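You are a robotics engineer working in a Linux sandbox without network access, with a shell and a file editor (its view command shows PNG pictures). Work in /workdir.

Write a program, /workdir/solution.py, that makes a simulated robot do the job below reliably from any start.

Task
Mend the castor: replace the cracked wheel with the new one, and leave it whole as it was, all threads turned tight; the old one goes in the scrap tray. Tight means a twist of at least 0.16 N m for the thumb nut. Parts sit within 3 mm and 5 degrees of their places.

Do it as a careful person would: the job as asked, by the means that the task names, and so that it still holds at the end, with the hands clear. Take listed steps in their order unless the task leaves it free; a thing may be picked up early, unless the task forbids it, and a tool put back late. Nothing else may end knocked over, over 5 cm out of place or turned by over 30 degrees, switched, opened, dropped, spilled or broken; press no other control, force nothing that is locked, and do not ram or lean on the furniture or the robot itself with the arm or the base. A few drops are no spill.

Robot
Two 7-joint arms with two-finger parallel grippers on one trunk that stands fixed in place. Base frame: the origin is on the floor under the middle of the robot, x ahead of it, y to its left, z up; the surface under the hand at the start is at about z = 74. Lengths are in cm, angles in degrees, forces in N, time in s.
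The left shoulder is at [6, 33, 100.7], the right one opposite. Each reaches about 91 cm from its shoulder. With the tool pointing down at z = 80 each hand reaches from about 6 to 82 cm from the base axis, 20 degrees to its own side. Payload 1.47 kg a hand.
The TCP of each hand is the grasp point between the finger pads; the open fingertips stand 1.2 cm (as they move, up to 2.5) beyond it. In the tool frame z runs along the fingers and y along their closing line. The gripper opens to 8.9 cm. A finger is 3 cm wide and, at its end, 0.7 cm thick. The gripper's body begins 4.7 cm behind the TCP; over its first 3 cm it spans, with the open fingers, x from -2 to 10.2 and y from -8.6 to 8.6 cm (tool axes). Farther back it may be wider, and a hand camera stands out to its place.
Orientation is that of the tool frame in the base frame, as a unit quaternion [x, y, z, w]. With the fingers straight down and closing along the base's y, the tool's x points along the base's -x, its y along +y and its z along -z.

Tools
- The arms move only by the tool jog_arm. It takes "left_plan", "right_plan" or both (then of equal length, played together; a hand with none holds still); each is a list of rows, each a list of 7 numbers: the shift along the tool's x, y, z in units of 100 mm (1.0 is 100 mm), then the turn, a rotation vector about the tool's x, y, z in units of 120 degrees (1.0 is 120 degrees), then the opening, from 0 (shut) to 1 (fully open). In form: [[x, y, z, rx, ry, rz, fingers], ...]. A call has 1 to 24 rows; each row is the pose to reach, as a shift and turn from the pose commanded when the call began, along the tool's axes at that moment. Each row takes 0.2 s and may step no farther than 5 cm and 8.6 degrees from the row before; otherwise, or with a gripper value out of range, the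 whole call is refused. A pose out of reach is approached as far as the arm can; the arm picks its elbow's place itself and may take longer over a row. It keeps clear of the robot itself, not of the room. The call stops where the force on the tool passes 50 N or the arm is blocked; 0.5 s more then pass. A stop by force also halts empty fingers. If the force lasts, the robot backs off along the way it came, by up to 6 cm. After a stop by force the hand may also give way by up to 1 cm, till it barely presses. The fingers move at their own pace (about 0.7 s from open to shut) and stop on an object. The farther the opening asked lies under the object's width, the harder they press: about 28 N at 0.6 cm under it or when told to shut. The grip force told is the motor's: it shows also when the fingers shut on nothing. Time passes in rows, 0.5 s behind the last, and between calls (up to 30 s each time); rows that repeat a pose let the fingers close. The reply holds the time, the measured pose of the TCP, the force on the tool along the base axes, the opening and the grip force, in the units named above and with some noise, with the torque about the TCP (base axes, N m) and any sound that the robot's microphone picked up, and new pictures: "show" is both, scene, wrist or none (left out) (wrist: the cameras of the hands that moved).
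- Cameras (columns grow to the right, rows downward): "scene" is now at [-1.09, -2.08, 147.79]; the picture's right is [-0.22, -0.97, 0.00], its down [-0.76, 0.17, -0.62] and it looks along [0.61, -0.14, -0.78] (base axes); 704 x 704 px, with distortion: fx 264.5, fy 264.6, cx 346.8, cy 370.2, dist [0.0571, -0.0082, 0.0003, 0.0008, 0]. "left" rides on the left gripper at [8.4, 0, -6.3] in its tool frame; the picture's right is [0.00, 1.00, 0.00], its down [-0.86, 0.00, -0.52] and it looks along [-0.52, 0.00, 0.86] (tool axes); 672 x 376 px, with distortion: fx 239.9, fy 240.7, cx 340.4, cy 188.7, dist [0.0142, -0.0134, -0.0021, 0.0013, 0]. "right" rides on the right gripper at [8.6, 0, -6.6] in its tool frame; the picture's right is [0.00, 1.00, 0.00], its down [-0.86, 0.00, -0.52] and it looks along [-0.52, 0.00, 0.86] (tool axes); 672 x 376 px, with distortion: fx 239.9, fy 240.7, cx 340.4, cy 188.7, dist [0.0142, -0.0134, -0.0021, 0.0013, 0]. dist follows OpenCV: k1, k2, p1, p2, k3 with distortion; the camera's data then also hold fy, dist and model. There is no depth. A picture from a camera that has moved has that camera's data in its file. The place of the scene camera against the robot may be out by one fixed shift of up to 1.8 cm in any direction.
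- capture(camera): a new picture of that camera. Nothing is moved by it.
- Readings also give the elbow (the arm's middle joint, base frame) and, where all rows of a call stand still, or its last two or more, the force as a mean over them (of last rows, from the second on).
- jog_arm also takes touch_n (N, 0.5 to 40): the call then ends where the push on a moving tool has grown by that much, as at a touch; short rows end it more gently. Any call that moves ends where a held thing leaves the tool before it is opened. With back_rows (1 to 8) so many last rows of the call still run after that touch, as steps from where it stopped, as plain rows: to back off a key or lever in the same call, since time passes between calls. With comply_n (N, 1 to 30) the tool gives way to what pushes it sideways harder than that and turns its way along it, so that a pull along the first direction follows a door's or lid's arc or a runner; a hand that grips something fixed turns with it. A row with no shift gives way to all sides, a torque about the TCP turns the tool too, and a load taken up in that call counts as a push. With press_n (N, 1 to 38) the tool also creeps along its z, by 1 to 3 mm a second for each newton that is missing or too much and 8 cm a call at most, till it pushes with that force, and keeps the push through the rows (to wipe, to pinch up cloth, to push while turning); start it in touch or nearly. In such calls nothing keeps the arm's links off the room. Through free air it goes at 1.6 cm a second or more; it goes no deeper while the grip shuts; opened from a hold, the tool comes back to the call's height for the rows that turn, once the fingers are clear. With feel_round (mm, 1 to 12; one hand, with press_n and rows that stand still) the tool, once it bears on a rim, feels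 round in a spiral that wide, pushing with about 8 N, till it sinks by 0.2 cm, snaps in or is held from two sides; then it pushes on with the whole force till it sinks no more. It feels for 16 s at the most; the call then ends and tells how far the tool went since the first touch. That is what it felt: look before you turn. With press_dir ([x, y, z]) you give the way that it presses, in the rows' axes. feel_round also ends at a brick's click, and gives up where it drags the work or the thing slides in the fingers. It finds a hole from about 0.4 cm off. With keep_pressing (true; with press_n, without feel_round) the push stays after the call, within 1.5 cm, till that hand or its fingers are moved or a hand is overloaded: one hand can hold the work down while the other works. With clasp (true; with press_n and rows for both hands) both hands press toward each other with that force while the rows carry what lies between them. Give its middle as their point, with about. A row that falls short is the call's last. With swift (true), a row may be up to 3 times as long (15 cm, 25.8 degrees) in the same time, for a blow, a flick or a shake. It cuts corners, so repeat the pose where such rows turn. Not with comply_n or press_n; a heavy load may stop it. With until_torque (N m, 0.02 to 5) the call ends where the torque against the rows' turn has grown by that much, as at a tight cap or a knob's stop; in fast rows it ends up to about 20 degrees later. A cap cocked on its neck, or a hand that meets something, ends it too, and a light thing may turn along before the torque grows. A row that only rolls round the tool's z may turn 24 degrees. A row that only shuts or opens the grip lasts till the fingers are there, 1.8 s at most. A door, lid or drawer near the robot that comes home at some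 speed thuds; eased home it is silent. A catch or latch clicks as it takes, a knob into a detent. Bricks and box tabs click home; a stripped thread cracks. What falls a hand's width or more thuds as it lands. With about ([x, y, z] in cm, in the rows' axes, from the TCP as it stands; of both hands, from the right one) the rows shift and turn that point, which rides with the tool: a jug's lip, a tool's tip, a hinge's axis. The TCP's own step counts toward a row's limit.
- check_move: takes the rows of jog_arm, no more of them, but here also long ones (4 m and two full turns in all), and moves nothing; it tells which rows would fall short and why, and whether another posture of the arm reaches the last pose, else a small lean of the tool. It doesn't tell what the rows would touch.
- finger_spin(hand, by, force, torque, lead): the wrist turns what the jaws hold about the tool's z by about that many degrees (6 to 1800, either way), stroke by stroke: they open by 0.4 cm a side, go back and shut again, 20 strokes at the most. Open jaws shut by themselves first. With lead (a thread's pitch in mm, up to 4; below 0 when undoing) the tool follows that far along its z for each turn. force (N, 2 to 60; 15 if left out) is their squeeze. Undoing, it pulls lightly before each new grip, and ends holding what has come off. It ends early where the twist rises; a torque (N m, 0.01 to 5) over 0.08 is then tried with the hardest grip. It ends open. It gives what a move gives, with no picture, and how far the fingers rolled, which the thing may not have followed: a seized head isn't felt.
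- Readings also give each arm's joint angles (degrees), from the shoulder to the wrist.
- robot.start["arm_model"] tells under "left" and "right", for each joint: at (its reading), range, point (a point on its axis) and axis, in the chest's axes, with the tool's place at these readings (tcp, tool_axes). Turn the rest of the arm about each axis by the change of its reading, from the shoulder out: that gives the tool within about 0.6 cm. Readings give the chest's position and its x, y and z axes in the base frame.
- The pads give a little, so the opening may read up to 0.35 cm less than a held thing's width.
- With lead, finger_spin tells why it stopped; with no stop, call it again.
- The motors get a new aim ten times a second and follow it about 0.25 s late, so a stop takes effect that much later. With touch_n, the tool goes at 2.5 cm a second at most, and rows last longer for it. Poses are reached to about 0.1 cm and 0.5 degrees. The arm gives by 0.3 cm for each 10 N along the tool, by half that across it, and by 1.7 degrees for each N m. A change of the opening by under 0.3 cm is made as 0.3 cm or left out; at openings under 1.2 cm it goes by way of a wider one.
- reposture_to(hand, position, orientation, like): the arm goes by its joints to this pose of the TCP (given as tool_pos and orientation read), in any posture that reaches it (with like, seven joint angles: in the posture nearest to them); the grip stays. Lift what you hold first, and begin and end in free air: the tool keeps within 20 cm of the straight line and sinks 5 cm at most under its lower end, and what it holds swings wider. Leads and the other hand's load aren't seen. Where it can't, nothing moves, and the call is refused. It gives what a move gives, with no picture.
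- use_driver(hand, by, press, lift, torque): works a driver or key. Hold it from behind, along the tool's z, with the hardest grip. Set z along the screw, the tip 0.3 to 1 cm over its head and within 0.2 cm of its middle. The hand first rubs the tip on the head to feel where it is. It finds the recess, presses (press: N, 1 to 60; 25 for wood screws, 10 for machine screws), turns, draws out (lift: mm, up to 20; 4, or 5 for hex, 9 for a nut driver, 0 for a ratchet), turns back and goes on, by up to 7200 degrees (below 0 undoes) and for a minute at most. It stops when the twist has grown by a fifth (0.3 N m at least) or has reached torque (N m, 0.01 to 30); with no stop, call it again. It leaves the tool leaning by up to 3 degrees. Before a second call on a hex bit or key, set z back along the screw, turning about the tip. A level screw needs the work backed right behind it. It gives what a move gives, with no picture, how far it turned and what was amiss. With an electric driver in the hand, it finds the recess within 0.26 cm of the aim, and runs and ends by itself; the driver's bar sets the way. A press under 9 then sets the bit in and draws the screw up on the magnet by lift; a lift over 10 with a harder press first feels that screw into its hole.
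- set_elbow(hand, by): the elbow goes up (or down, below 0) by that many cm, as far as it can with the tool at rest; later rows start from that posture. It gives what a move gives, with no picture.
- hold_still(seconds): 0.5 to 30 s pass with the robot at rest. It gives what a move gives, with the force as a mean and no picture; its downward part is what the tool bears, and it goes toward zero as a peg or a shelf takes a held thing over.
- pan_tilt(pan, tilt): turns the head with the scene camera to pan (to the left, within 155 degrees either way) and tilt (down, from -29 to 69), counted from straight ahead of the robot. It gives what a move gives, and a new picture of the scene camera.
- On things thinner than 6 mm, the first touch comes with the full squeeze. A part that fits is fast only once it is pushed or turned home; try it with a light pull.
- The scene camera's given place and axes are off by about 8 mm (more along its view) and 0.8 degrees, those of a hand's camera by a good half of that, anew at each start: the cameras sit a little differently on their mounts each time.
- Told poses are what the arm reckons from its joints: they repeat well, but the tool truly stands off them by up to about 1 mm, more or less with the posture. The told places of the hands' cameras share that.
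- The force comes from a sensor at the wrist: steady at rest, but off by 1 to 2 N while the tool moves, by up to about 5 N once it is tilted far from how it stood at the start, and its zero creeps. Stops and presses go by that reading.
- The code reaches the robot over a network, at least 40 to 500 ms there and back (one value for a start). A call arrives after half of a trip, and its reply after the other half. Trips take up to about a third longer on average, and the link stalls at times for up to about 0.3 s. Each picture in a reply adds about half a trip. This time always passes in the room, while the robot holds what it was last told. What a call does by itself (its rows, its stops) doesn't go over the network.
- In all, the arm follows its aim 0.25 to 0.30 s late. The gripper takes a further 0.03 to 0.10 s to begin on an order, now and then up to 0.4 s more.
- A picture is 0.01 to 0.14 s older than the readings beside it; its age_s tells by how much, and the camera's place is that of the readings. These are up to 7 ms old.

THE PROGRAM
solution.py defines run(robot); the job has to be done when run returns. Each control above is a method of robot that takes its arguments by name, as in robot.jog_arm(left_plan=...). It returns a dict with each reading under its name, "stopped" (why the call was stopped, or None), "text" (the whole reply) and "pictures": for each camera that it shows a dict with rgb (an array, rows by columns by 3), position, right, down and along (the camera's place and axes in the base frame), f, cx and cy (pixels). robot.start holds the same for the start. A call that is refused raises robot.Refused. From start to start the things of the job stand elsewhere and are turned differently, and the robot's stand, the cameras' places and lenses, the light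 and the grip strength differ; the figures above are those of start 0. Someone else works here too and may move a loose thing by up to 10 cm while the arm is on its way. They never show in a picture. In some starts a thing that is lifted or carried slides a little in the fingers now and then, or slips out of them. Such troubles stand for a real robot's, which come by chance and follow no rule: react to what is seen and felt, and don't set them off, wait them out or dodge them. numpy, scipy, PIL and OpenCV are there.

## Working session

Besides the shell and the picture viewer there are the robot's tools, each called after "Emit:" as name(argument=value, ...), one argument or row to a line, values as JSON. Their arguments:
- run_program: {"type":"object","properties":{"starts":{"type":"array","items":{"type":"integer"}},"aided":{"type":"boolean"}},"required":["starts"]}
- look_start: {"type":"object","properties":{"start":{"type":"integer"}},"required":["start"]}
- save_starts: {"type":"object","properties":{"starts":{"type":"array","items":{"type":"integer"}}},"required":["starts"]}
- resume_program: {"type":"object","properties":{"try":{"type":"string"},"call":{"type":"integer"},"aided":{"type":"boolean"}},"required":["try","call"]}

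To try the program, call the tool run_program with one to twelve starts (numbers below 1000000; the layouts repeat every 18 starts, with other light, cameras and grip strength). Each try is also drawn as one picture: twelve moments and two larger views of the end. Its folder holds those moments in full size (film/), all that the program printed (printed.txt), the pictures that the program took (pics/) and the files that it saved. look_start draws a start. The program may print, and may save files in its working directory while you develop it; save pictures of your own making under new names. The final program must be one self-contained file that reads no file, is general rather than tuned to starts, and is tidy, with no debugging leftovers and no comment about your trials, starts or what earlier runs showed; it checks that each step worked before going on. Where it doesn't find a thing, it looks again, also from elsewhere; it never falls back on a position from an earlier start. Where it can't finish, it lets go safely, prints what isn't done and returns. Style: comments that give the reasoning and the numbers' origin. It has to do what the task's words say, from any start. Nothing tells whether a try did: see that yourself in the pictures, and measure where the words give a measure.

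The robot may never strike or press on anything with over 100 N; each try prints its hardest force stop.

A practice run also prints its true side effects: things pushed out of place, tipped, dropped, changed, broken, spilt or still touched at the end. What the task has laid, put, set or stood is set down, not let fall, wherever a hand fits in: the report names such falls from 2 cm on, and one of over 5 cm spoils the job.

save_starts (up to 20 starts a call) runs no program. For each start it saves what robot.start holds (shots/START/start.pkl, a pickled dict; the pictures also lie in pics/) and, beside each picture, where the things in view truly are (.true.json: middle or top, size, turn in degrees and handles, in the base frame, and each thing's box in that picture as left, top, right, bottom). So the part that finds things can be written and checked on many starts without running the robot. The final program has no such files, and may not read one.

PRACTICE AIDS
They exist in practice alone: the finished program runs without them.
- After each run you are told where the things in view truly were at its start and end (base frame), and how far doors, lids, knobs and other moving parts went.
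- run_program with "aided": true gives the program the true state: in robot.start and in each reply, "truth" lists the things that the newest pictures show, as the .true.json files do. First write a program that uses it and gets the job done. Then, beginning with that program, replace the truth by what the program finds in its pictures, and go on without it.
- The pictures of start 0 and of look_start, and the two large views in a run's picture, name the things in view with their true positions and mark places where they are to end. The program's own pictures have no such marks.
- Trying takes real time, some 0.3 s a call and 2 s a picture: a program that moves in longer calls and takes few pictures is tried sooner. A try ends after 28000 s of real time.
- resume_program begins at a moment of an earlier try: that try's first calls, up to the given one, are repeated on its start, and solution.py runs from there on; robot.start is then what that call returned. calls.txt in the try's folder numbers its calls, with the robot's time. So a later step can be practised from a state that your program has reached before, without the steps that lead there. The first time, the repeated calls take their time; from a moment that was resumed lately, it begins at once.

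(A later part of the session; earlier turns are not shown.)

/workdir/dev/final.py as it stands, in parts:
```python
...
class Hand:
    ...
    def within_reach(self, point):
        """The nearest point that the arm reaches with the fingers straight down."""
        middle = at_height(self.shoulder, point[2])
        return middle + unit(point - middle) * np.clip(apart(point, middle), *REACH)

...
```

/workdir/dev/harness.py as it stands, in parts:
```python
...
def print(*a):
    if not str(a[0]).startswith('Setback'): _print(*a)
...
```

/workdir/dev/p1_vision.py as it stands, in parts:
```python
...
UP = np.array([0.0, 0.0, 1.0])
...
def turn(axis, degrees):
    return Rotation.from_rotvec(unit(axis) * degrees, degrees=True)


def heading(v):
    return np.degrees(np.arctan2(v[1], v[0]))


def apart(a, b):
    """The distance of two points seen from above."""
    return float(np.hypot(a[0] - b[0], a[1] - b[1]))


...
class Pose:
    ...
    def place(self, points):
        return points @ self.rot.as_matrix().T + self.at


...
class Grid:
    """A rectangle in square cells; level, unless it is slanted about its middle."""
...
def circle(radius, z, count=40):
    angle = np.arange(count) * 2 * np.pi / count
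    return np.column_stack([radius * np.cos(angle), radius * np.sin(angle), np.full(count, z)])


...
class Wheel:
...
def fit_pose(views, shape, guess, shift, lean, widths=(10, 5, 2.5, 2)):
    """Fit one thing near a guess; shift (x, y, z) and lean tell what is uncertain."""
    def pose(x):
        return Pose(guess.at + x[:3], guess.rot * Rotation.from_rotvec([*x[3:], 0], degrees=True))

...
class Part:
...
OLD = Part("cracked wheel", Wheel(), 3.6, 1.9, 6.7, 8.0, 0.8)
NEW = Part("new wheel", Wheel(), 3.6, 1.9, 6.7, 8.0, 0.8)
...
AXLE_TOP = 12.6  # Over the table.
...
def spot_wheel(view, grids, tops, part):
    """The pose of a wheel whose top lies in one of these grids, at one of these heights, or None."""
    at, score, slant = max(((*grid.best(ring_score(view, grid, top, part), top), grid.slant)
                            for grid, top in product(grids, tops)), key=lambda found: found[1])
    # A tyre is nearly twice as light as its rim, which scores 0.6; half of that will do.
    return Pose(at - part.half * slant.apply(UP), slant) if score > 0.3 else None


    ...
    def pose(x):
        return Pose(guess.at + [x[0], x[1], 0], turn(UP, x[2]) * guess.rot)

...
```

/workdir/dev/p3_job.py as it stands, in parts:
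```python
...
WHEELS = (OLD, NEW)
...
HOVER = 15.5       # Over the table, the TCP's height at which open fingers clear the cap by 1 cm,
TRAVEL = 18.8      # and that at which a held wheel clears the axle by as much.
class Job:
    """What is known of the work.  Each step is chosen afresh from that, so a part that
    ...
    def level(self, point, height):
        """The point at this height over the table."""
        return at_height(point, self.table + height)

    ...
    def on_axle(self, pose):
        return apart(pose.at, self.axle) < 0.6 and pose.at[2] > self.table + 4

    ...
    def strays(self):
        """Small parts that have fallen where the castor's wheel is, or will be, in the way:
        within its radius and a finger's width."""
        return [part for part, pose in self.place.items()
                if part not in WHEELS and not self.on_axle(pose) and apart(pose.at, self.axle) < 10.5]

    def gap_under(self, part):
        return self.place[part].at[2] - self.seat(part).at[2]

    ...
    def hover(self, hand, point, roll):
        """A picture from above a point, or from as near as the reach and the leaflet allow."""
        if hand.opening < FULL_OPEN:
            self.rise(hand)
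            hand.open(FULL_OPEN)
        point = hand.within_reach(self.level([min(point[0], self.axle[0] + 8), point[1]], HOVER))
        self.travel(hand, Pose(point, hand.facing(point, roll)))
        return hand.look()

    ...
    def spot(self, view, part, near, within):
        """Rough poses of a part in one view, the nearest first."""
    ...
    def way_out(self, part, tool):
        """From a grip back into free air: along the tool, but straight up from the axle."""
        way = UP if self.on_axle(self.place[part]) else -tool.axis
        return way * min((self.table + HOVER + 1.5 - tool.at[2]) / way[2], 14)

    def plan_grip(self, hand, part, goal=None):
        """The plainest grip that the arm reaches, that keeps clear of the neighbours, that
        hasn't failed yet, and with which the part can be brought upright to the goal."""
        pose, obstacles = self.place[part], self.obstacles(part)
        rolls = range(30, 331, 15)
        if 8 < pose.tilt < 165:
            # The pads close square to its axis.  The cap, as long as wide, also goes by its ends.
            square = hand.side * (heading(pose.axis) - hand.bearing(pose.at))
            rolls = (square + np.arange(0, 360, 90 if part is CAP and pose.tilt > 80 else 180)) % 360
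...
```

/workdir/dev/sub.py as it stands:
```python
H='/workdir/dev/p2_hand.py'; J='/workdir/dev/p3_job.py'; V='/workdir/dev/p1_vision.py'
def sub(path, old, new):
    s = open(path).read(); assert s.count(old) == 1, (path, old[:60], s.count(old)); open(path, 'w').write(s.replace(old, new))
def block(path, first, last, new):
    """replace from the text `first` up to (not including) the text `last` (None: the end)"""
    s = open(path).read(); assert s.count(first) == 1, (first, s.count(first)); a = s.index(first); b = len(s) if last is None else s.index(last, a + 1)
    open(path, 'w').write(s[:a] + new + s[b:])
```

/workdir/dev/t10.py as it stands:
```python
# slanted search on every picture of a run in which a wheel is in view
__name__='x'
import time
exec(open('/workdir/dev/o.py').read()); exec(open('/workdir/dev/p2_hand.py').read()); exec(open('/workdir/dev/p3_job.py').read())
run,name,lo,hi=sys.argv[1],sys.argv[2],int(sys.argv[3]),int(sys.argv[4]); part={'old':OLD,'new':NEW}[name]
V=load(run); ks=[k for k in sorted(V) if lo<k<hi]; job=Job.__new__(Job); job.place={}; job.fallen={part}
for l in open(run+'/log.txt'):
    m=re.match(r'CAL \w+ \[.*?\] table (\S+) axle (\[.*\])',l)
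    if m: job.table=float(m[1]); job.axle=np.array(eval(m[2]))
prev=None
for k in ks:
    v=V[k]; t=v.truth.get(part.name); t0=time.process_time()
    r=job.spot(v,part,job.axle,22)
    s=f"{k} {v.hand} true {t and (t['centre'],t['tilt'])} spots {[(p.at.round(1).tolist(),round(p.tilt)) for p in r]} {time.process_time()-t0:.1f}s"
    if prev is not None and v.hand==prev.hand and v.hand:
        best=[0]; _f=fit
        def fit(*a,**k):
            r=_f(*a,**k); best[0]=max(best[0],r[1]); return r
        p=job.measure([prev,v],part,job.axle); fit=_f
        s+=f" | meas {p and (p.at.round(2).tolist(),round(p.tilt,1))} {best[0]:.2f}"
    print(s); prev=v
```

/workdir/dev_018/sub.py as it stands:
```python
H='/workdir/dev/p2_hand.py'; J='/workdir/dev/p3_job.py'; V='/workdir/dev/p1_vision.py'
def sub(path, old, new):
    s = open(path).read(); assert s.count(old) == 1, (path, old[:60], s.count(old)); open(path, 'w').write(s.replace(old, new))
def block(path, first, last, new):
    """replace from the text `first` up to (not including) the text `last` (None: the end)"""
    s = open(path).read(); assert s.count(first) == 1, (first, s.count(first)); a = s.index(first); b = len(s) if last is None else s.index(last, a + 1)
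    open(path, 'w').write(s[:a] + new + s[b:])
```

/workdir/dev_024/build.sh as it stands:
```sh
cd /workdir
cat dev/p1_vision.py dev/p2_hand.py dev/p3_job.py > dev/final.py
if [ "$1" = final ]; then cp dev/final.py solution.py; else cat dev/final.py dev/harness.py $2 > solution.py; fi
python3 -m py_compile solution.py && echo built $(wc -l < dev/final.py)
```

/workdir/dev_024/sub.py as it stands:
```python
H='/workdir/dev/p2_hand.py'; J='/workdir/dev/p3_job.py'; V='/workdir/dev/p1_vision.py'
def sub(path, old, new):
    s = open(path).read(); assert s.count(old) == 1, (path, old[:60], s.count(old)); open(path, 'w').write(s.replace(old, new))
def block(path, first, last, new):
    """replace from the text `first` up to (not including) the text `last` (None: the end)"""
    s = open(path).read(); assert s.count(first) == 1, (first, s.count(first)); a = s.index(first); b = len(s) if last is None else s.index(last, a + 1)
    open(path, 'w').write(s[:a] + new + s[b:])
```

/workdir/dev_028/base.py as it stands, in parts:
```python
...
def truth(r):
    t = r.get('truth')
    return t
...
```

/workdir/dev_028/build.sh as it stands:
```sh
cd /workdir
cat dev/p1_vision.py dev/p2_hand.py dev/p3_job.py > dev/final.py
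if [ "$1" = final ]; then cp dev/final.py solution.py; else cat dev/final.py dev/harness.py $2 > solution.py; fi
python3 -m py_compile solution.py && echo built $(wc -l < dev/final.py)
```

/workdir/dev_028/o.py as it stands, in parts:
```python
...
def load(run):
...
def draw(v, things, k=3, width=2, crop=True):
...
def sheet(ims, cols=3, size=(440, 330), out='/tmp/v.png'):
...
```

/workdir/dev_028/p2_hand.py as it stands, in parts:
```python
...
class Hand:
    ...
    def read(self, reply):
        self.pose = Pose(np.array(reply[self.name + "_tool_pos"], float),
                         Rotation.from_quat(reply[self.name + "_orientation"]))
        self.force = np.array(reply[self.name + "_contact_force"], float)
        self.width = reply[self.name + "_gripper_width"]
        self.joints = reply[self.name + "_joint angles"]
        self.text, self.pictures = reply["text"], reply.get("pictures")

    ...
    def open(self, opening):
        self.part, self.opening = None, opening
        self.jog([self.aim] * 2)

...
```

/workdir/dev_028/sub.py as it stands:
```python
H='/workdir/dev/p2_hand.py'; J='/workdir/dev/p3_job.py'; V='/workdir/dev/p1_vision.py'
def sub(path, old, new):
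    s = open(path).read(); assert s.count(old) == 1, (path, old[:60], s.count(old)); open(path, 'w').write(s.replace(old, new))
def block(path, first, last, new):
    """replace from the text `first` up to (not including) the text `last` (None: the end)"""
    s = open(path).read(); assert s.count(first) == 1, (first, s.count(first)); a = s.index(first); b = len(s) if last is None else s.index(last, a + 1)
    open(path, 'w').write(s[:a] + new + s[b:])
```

```bash
cd /workdir; cat > dev/t11.py <<'E'
__name__='x'
import time
exec(open('/workdir/dev/o.py').read()); exec(open('/workdir/dev/p2_hand.py').read()); exec(open('/workdir/dev/p3_job.py').read())
run,name,lo,hi=sys.argv[1],sys.argv[2],int(sys.argv[3]),int(sys.argv[4]); part={'old':OLD,'new':NEW}[name]
V=load(run); ks=[k for k in sorted(V) if lo<k<hi and V[k].hand]; job=Job.__new__(Job); job.place={}; job.fallen={part}
for l in open(run+'/log.txt'):
    m=re.match(r'CAL \w+ \[.*?\] table (\S+) axle (\[.*\])',l)
    if m: job.table=float(m[1]); job.axle=np.array(eval(m[2]))
S={k:job.spot(V[k],part,job.axle,22) for k in ks}
for a,b in zip(ks,ks[1:]):
    vs=[V[a],V[b]]; c=np.array(V[b].truth[part.name]['centre']); out=[]
    for src in (a,b):
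        for s in S[src]:
            if s.tilt<1: continue
            for w in ((10,5,2.5,2),(20,10,5,2.5,2),(30,20,10,5,2.5,2)):
                p,sh=fit_pose(vs,part.shape,s,(1,1,1),10,w); out.append(f"{sh:.2f}/{np.linalg.norm(p.at-c):.1f}")
            out.append('|')
    print(a,b,round(heading(V[a].tool.rot.apply([1,0,0]))),round(heading(V[b].tool.rot.apply([1,0,0]))),' '.join(out))
E
(python3 dev/t11.py runs/029_start87 old 88 125 > /tmp/1.txt & python3 dev/t11.py runs/029_start90 old 100 135 > /tmp/2.txt & python3 dev/t11.py runs/029_start85 new 187 216 > /tmp/3.txt & wait); cat /tmp/1.txt /tmp/2.txt /tmp/3.txt | cut -c1-200
```

```text
94 97 -169 -163 0.73/0.1 0.73/0.1 0.50/0.3 | 0.35/0.5 0.29/0.7 0.30/0.7 |
97 99 -163 -107 0.26/0.7 0.26/0.7 0.26/0.7 | 0.17/5.6 0.21/5.6 0.22/4.4 |
99 102 -107 -79 0.30/2.5 0.33/1.8 0.27/2.8 | 0.31/0.1 0.31/0.1 0.63/0.1 |
102 104 -79 11 0.30/0.1 0.30/0.1 0.30/0.1 | 0.75/0.1 0.75/0.1 0.75/0.1 |
104 111 11 -165 0.66/0.1 0.66/0.1 0.66/0.1 | 0.33/0.5 0.66/0.1 0.66/0.1 |
111 113 -165 -110 0.41/0.5 0.45/0.3 0.78/0.1 | 0.29/0.7 0.27/0.7 0.27/0.7 |
113 115 -110 -75 0.29/0.6 0.33/0.3 0.28/0.6 | 0.77/0.1 0.77/0.1 0.77/0.1 |
115 117 -75 14 0.52/0.1 0.52/0.1 0.52/0.1 |
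117 122 14 -164 0.52/0.1 0.48/0.1 0.48/0.1 |
122 124 -164 -74 0.37/0.4 0.75/0.1 0.75/0.1 | 0.39/0.3 0.75/0.1 0.75/0.1 |
106 108 168 78 0.30/5.2 0.30/5.0 0.37/2.0 | 0.19/6.4 0.30/5.0 0.36/2.3 |
108 110 78 -12 0.16/6.5 0.16/6.5 0.23/4.2 | 0.34/0.5 0.34/0.5 0.68/0.1 |
110 117 -12 170 0.26/0.5 0.26/0.5 0.26/0.5 |
117 119 170 80 0.35/2.7 0.53/0.2 0.53/0.2 |
119 121 80 -10 0.24/4.0 0.24/4.0 0.28/2.1 | 0.32/0.6 0.32/0.6 0.32/0.6 |
121 126 -10 -179 0.31/0.7 0.31/0.7 0.31/0.7 |
126 128 -179 92 
128 130 92 1 
193 195 -167 -109 0.70/0.2 0.70/0.2 0.69/0.2 | 0.70/0.2 0.70/0.2 0.70/0.2 |
195 197 -109 -77 0.70/0.2 0.70/0.2 0.70/0.2 | 0.70/0.2 0.70/0.2 0.70/0.2 |
197 199 -77 13 0.72/0.2 0.72/0.2 0.72/0.2 | 0.72/0.2 0.72/0.2 0.72/0.2 |
199 201 13 70 0.82/0.1 0.82/0.1 0.82/0.1 | 0.82/0.1 0.82/0.1 0.82/0.1 |
201 207 70 -165 0.83/0.2 0.83/0.2 0.83/0.2 | 0.83/0.2 0.83/0.2 0.83/0.2 |
207 209 -165 -110 0.74/0.2 0.74/0.2 0.74/0.2 | 0.74/0.2 0.74/0.2 0.74/0.2 |
209 211 -110 -75 0.73/0.2 0.73/0.2 0.74/0.2 | 0.73/0.2 0.74/0.2 0.74/0.2 |
211 213 -75 15 0.78/0.0 0.78/0.0 0.78/0.0 | 0.78/0.0 0.78/0.0 0.78/0.0 |
213 215 15 69 0.88/0.1 0.88/0.1 0.88/0.1 | 0.88/0.1 0.88/0.1 0.88/0.1 |
```

```bash
cd /workdir; cat > /tmp/ed.py <<'E'
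exec(open('/workdir/dev/sub.py').read())
block(J, '            if part in self.fallen:  # It may hang', '        else:\n            for ray, distance', '''            # One that has fallen may hang aslant, with the axle between its spokes.
            for tilt in (20, 30, 40, 50) if part in self.fallen else ():
                grids = [Grid(self.axle - 12, self.axle + 12, 0.3, turn(way, tilt))
                         for way in circle(1, 0, 12)]
                poses.append(spot_wheel(view, grids, self.table + np.linspace(7, AXLE_TOP + 2, 5), part))
''')
E
python3 /tmp/ed.py; (python3 dev/t10.py runs/029_start87 old 88 125 > /tmp/1.txt & python3 dev/t10.py runs/029_start90 old 100 135 > /tmp/2.txt & python3 dev/t10.py runs/029_start85 new 187 216 > /tmp/3.txt & wait); cat /tmp/1.txt /tmp/2.txt /tmp/3.txt | sed 's/true ([^)]*)//' | cut -c1-230
```

```text
92 None  spots [([69.0, 7.0, 81.5], 50), ([68.3, 7.0, 82.1], 40), ([74.4, 7.5, 77.5], 0), ([67.8, 7.3, 82.2], 30), ([66.8, 7.2, 82.9], 20)] 2.7s
94 left  spots [([69.1, 8.8, 81.6], 30), ([68.9, 8.8, 82.1], 20), ([68.4, 8.6, 82.3], 50), ([68.1, 8.3, 82.8], 40), ([77.4, 10.9, 79.1], 0)] 3.0s
97 left  spots [([70.9, 9.3, 80.8], 40), ([69.6, 8.3, 81.6], 20), ([69.0, 8.8, 81.4], 30), ([68.6, 8.8, 82.6], 50), ([73.2, 6.6, 77.5], 0)] 2.8s | meas ([68.55, 8.39, 82.07], 50.0) 0.52
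99 left  spots [([68.8, 8.5, 82.7], 50), ([68.7, 8.5, 82.3], 40), ([67.3, 12.1, 78.7], 30), ([67.5, 12.7, 77.8], 20), ([67.4, 14.5, 75.9], 0)] 2.8s | meas None 0.43
102 left  spots [([68.9, 9.4, 81.0], 40), ([68.8, 9.6, 81.2], 30), ([68.8, 9.5, 80.4], 20), ([68.7, 8.4, 81.7], 50)] 2.7s | meas ([68.42, 8.45, 82.05], 45.2) 0.62
104 left  spots [([69.8, 7.5, 83.2], 50), ([67.5, 7.8, 79.0], 40)] 2.6s | meas None 0.23
109 None  spots [([70.0, 7.3, 80.7], 50), ([67.3, 7.5, 82.5], 40), ([67.3, 7.0, 82.5], 30), ([66.8, 7.2, 82.9], 20), ([76.5, 7.8, 75.9], 0)] 2.5s
111 left  spots [([69.0, 8.9, 81.4], 30), ([68.9, 8.7, 82.3], 40), ([73.2, 8.4, 79.1], 0), ([68.6, 8.8, 82.6], 50), ([68.4, 9.1, 82.6], 20)] 2.6s
113 left  spots [([68.8, 9.2, 80.8], 40), ([68.8, 8.9, 81.5], 30), ([69.1, 7.9, 82.6], 50), ([68.3, 14.5, 78.1], 20), ([69.2, 17.9, 75.9], 0)] 2.6s | meas None 0.26
115 left  spots [([69.1, 8.2, 82.8], 50), ([67.2, 10.9, 80.1], 40), ([67.2, 11.6, 79.4], 30)] 2.5s | meas ([68.43, 8.39, 82.05], 45.2) 0.77
117 left  spots [] 2.4s | meas None 0.00
122 left  spots [([69.1, 9.1, 81.6], 30), ([68.6, 8.8, 82.6], 50), ([68.6, 8.5, 82.0], 20), ([68.7, 11.8, 76.1], 40), ([72.9, 7.5, 79.1], 0)] 2.5s | meas None 0.35
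124 left  spots [([68.3, 8.1, 81.9], 50), ([67.2, 10.9, 80.1], 40), ([67.0, 11.6, 79.3], 30)] 3.0s | meas ([68.43, 8.38, 82.07], 45.2) 0.75
104 None  spots [] 2.5s
106 right  spots [([68.9, -8.0, 80.9], 40), ([69.6, -9.1, 79.5], 30)] 3.0s
108 right  spots [([67.8, -7.7, 83.6], 40), ([70.2, -9.0, 77.5], 30), ([70.3, -9.8, 76.7], 20)] 2.9s | meas ([67.49, -7.51, 83.13], 35.7) 0.50
110 right  spots [([67.5, -7.3, 83.1], 30), ([67.7, -7.3, 83.6], 20), ([68.0, -7.1, 83.1], 50), ([67.5, -7.7, 83.6], 40)] 2.8s | meas ([67.52, -7.46, 83.04], 35.0) 0.69
115 None  spots [] 2.6s
117 right  spots [] 2.7s
119 right  spots [] 2.7s | meas None 0.00
121 right  spots [([67.1, -6.8, 83.0], 30), ([67.2, -7.2, 82.7], 20), ([67.8, -6.7, 82.6], 50), ([67.8, -6.8, 82.6], 40)] 2.6s | meas None 0.32
126 right  spots [] 2.2s | meas None 0.00
128 right  spots [] 2.1s | meas None 0.00
130 right  spots [] 1.7s | meas None 0.00
191 None  spots [([59.2, 15.0, 77.1], 20), ([55.3, 13.2, 82.5], 30), ([55.1, 13.1, 80.4], 40)] 2.9s
193 left  spots [([59.5, 13.6, 77.6], 20), ([58.9, 13.5, 78.6], 30), ([59.8, 13.9, 75.8], 0), ([58.6, 13.8, 79.0], 40)] 3.0s
195 left  spots [([60.1, 11.5, 82.8], 40), ([59.2, 11.6, 75.9], 50), ([58.9, 13.5, 78.6], 30), ([59.2, 14.2, 77.4], 20)] 3.0s | meas ([58.94, 13.56, 78.74], 25.9) 0.70
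197 left  spots [([58.9, 13.2, 78.7], 30), ([58.6, 14.7, 77.2], 20)] 2.9s | meas ([58.93, 13.55, 78.76], 26.1) 0.70
199 left  spots [([58.6, 12.9, 78.1], 50), ([59.2, 13.5, 78.6], 30), ([58.3, 13.3, 77.7], 20), ([58.9, 14.0, 78.8], 40), ([56.4, 13.3, 75.8], 0)] 2.6s | meas ([58.9, 13.59, 78.72], 25.9) 0.72
201 left  spots [([59.1, 13.2, 78.2], 20), ([59.0, 13.5, 78.5], 40), ([59.2, 13.7, 78.8], 50), ([58.6, 13.5, 78.6], 30), ([58.9, 13.6, 79.0], 0)] 2.5s | meas ([59.0, 13.6, 78.84], 24.7) 0.83
207 left  spots [([61.0, 13.6, 75.8], 0), ([59.5, 13.6, 77.6], 20), ([58.9, 13.5, 78.6], 30), ([58.0, 13.1, 79.5], 40), ([60.1, 15.6, 76.8], 50)] 2.5s | meas ([58.99, 13.53, 78.73], 26.1) 0.83
209 left  spots [([58.9, 11.8, 75.7], 50), ([60.5, 13.5, 75.7], 40), ([59.2, 13.2, 78.7], 30), ([58.9, 14.2, 77.4], 20)] 2.4s | meas ([58.93, 13.55, 78.75], 26.0) 0.74
211 left  spots [([59.2, 12.9, 79.7], 40), ([58.6, 13.5, 78.6], 30), ([58.3, 14.2, 77.4], 20)] 2.3s | meas ([58.92, 13.57, 78.71], 25.8) 0.73
213 left  spots [([59.2, 13.5, 78.6], 30), ([57.9, 12.5, 77.1], 50), ([58.6, 13.3, 77.7], 20), ([57.9, 13.0, 77.4], 0), ([58.1, 13.8, 76.8], 40)] 2.5s | meas ([59.0, 13.62, 78.87], 24.6) 0.79
215 left  spots [([58.9, 13.0, 77.8], 20), ([59.2, 13.5, 79.3], 50), ([59.0, 13.5, 78.5], 40), ([58.9, 13.5, 78.6], 30), ([58.9, 13.6, 79.0], 0)] 3.1s | meas ([59.0, 13.58, 78.82], 24.9) 0.88
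```

```bash
cd /workdir; cat > /tmp/a.py <<'E'
__name__='x'
exec(open('/workdir/dev/o.py').read()); exec(open('/workdir/dev/p2_hand.py').read()); exec(open('/workdir/dev/p3_job.py').read())
ims=[]
for run,a,b in (('runs/029_start87',97,99),('runs/029_start87',111,113),('runs/029_start90',119,121)):
    V=load(run); job=Job.__new__(Job); job.place={}; job.fallen={OLD}
    for l in open(run+'/log.txt'):
        m=re.match(r'CAL \w+ \[.*?\] table (\S+) axle (\[.*\])',l)
        if m: job.table=float(m[1]); job.axle=np.array(eval(m[2]))
    vs=[V[a],V[b]]
    fs=[fit_pose(vs,OLD.shape,s,(1,1,1),10) for s in job.spot(V[b],OLD,job.axle,14)]
    print([(p.at.round(1).tolist(),round(p.tilt),round(heading(p.axis)),round(s,2)) for p,s in fs])
    p,s=max(fs,key=lambda f:f[1])
    ims+=[draw(v,[(OLD.shape,p)],k=2,width=6) for v in vs]
sheet(ims,cols=2,size=(700,480))
E
python3 /tmp/a.py
```

```text
[([68.6, 8.6, 82.1], 52, -148, 0.39), ([68.7, 8.4, 82.1], 43, -4, 0.31), ([67.3, 12.1, 77.9], 31, -155, 0.2), ([67.3, 12.3, 77.7], 29, -152, 0.2), ([67.5, 14.2, 75.3], 19, -51, 0.2)]
[([68.8, 9.2, 81.4], 38, -43, 0.22), ([68.9, 9.0, 81.6], 37, -37, 0.26), ([69.2, 8.5, 81.6], 45, -34, 0.22), ([68.2, 15.2, 77.4], 19, -175, 0.22), ([69.3, 18.9, 74.9], 4, 141, 0.23)]
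[([67.5, -6.9, 83.0], 40, 49, 0.32), ([67.5, -6.9, 83.0], 40, 49, 0.32), ([67.5, -6.9, 83.0], 40, 49, 0.32), ([67.9, -6.5, 82.7], 35, -5, 0.12)]
```

View /tmp/v.png

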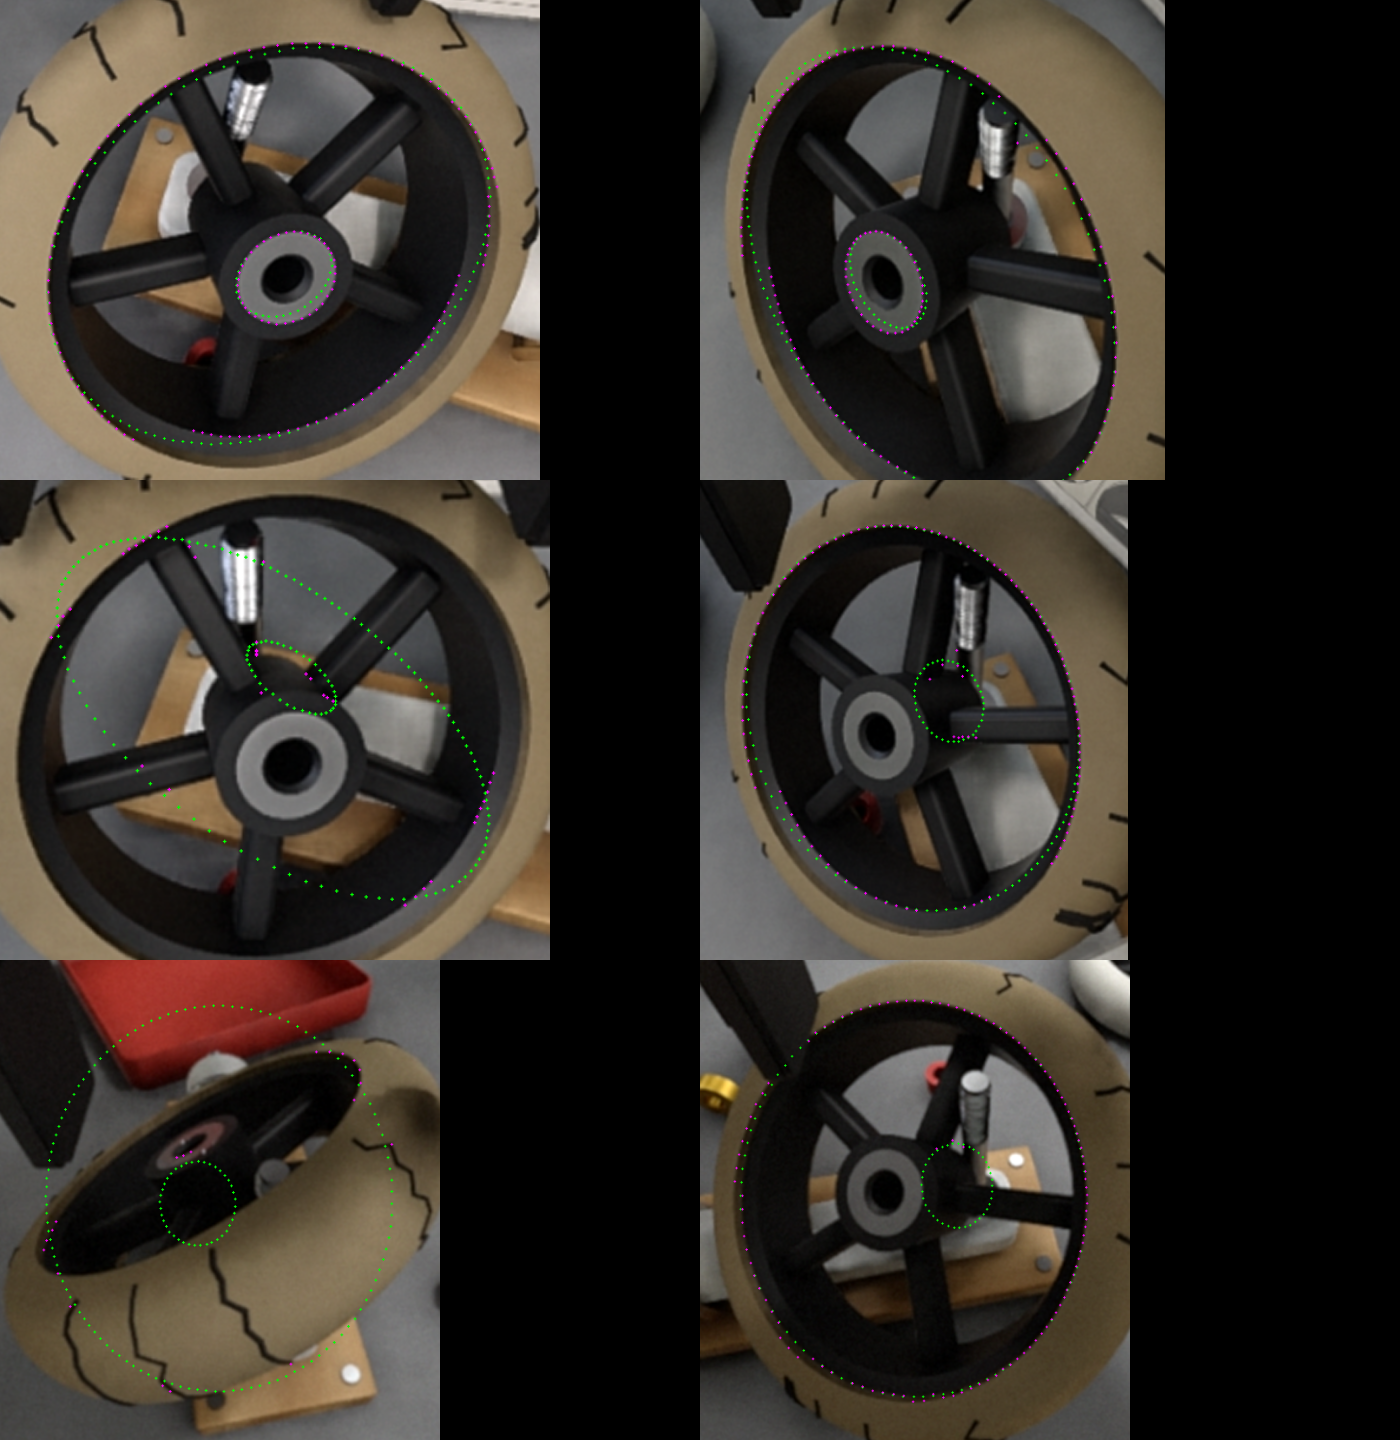

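```bash
cd /workdir; cat > /tmp/ed.py <<'E'
exec(open('/workdir/dev/sub.py').read())
block(J, '            # One that has fallen may hang', '        else:\n            for ray, distance', '''            # One that has fallen may hang aslant, with the axle between its spokes.  A ring
            # looks the same tilted toward the camera or away, so each way gives a pose.
            for way in circle(1, 0, 16) if part in self.fallen else ():
                grids = [Grid(self.axle - 12, self.axle + 12, 0.3, turn(way, tilt)) for tilt in (20, 33, 46)]
                poses.append(spot_wheel(view, grids, self.table + np.linspace(7, AXLE_TOP + 2, 5), part))
''')
E
python3 /tmp/ed.py; sed -i 's/spots {\[(p.at.round(1).tolist(),round(p.tilt)) for p in r\]}/spots {len(r)} {[(p.at.round(1).tolist(),round(p.tilt)) for p in r[:1]]}/; s/{best\[0\]:.2f}"/{best[0]:.2f} {time.process_time()-t0:.1f}s"/' dev/t10.py; (python3 dev/t10.py runs/029_start87 old 88 125 > /tmp/1.txt & python3 dev/t10.py runs/029_start90 old 100 135 > /tmp/2.txt & python3 dev/t10.py runs/029_start85 new 187 216 > /tmp/3.txt & wait); cat /tmp/1.txt /tmp/2.txt /tmp/3.txt | sed 's/true ([^)]*)//' | cut -c1-230
```

```text
92 None  spots 9 [([71.4, 8.2, 81.9], 46)] 2.6s
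94 left  spots 11 [([72.6, 9.3, 83.0], 20)] 3.1s
97 left  spots 16 [([70.8, 7.9, 79.2], 20)] 3.3s | meas ([68.51, 8.25, 82.07], 46.0) 0.54 10.5s
99 left  spots 10 [([68.8, 9.9, 79.7], 33)] 2.6s | meas None 0.29 7.7s
102 left  spots 8 [([69.0, 9.7, 80.6], 33)] 2.5s | meas ([68.42, 8.45, 82.06], 45.3) 0.63 7.8s
104 left  spots 1 [([68.3, 8.8, 81.1], 46)] 2.7s | meas ([68.4, 8.45, 82.07], 45.3) 0.75 6.0s
109 None  spots 8 [([70.8, 7.7, 82.1], 33)] 3.1s
111 left  spots 16 [([73.0, 9.4, 80.3], 20)] 3.0s
113 left  spots 12 [([69.0, 9.5, 80.4], 33)] 3.3s | meas ([68.63, 8.62, 82.13], 53.0) 0.45 9.9s
115 left  spots 2 [([69.0, 9.0, 81.8], 46)] 3.6s | meas ([68.83, 8.48, 81.87], 48.8) 0.46 7.5s
117 left  spots 0 [] 3.1s | meas None 0.00 6.4s
122 left  spots 17 [([69.3, 8.8, 81.3], 33)] 2.9s | meas None 0.29 11.6s
124 left  spots 2 [([68.3, 8.8, 81.1], 46)] 2.9s | meas ([68.43, 8.38, 82.07], 45.2) 0.74 7.0s
104 None  spots 1 [([71.5, -8.7, 80.2], 33)] 2.4s
106 right  spots 2 [([67.7, -8.2, 82.2], 33)] 2.9s
108 right  spots 3 [([67.8, -7.6, 82.4], 33)] 3.3s | meas ([67.47, -7.46, 83.04], 34.6) 0.54 7.2s
110 right  spots 13 [([65.1, -5.1, 82.7], 20)] 2.7s | meas ([67.52, -7.46, 83.04], 35.0) 0.69 8.7s
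115 None  spots 1 [([71.8, -8.6, 80.1], 33)] 2.4s
117 right  spots 1 [([68.0, -7.9, 82.2], 33)] 2.5s
119 right  spots 1 [([67.7, -8.5, 82.1], 33)] 2.7s | meas ([67.45, -7.44, 83.01], 34.9) 0.53 5.8s
121 right  spots 10 [([67.3, -6.8, 82.6], 33)] 2.9s | meas ([67.58, -7.55, 83.08], 32.7) 0.68 9.6s
126 right  spots 0 [] 2.7s | meas None 0.00 5.2s
128 right  spots 0 [] 2.5s | meas None 0.00 4.8s
130 right  spots 0 [] 2.3s | meas None 0.00 4.4s
191 None  spots 3 [([59.5, 14.8, 77.5], 20)] 3.0s
193 left  spots 6 [([61.0, 13.3, 78.0], 20)] 3.1s
195 left  spots 4 [([59.0, 13.6, 77.5], 20)] 2.8s | meas ([58.94, 13.56, 78.74], 25.9) 0.70 6.4s
197 left  spots 2 [([58.7, 14.5, 77.1], 20)] 2.6s | meas ([58.93, 13.56, 78.76], 26.1) 0.70 5.8s
199 left  spots 6 [([58.3, 13.3, 77.7], 20)] 2.5s | meas ([58.9, 13.59, 78.72], 25.8) 0.73 7.0s
201 left  spots 14 [([58.0, 10.9, 78.4], 20)] 2.9s | meas ([59.0, 13.6, 78.84], 24.7) 0.83 10.8s
207 left  spots 8 [([61.0, 13.6, 75.8], 0)] 3.0s | meas ([58.99, 13.53, 78.73], 26.1) 0.83 8.3s
209 left  spots 4 [([59.0, 13.6, 77.5], 20)] 3.0s | meas ([58.93, 13.56, 78.75], 26.0) 0.74 7.0s
211 left  spots 3 [([58.6, 14.3, 77.8], 20)] 2.8s | meas ([58.92, 13.57, 78.71], 25.8) 0.73 6.3s
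213 left  spots 10 [([58.8, 13.2, 78.1], 33)] 3.1s | meas ([59.0, 13.62, 78.87], 24.6) 0.78 8.5s
215 left  spots 16 [([58.2, 12.3, 78.9], 20)] 2.8s | meas ([59.0, 13.58, 78.82], 24.8) 0.88 10.5s
```

```bash
cd /workdir; cat > /tmp/ed.py <<'E'
exec(open('/workdir/dev/sub.py').read())
block(J, '''        """Small parts that have fallen where''', '    def gap_under(', '''        """Parts that have fallen where the castor's wheel is, or will be, in the way: within
        its radius and a finger's width.  The uppermost comes first."""
        near = [part for part, pose in self.place.items()
                if not self.on_axle(pose) and apart(pose.at, self.axle) < 10.5]
        return sorted(near, key=lambda part: -self.place[part].at[2])

''')
block(J, '''        """From a grip back into free air''', '    def plan_grip(', '''        """From a grip back into free air: along the tool, but straight up if the axle goes
        through the part.  A tilted part hangs lower, so it is lifted higher."""
        pose = self.place[part]
        way = UP if apart(pose.at, self.axle) < part.radius else -tool.axis
        height = HOVER + 1.5 + part.radius * np.sin(np.radians(pose.tilt))
        return way * min((self.table + height - tool.at[2]) / way[2], 14)

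''')
sub(J, '''        point = hand.within_reach(self.level([min(point[0], self.axle[0] + 8), point[1]], HOVER))
''', '''        height = TRAVEL if self.fallen & set(WHEELS) else HOVER  # A fallen wheel may stand up high.
        point = hand.within_reach(self.level([min(point[0], self.axle[0] + 8), point[1]], height))
''')
E
python3 /tmp/ed.py
cat > dev/x_hang.py <<'E'

# fault injection: let both wheels go just beside the axle
_DROPS = []; _JOB = []
_init = Job.__init__
def _new_init(self, robot):
    _init(self, robot); _JOB.append(self)
    rng = np.random.default_rng(int(robot.start['pictures']['scene']['rgb'][100:110, 100:110].sum()))
    for k in [(OLD, 1), (NEW, -1)]:
        _DROPS.append((*k, rng.uniform(0.7, 6.5)))
    print('drops', [(p.name, d, round(r, 1)) for p, d, r in _DROPS])
Job.__init__ = _new_init
E
sed -n '/^_jog = Hand.jog/,$p' dev/x_drop.py >> dev/x_hang.py; sh dev/build.sh dev dev/x_hang.py; awk 'length>108{print FILENAME": "FNR": "length}' dev/p?_*.py
```

```text
built 1469
dev/p3_job.py: 248: 109
dev/p3_job.py: 255: 110
dev/p3_job.py: 256: 110
```

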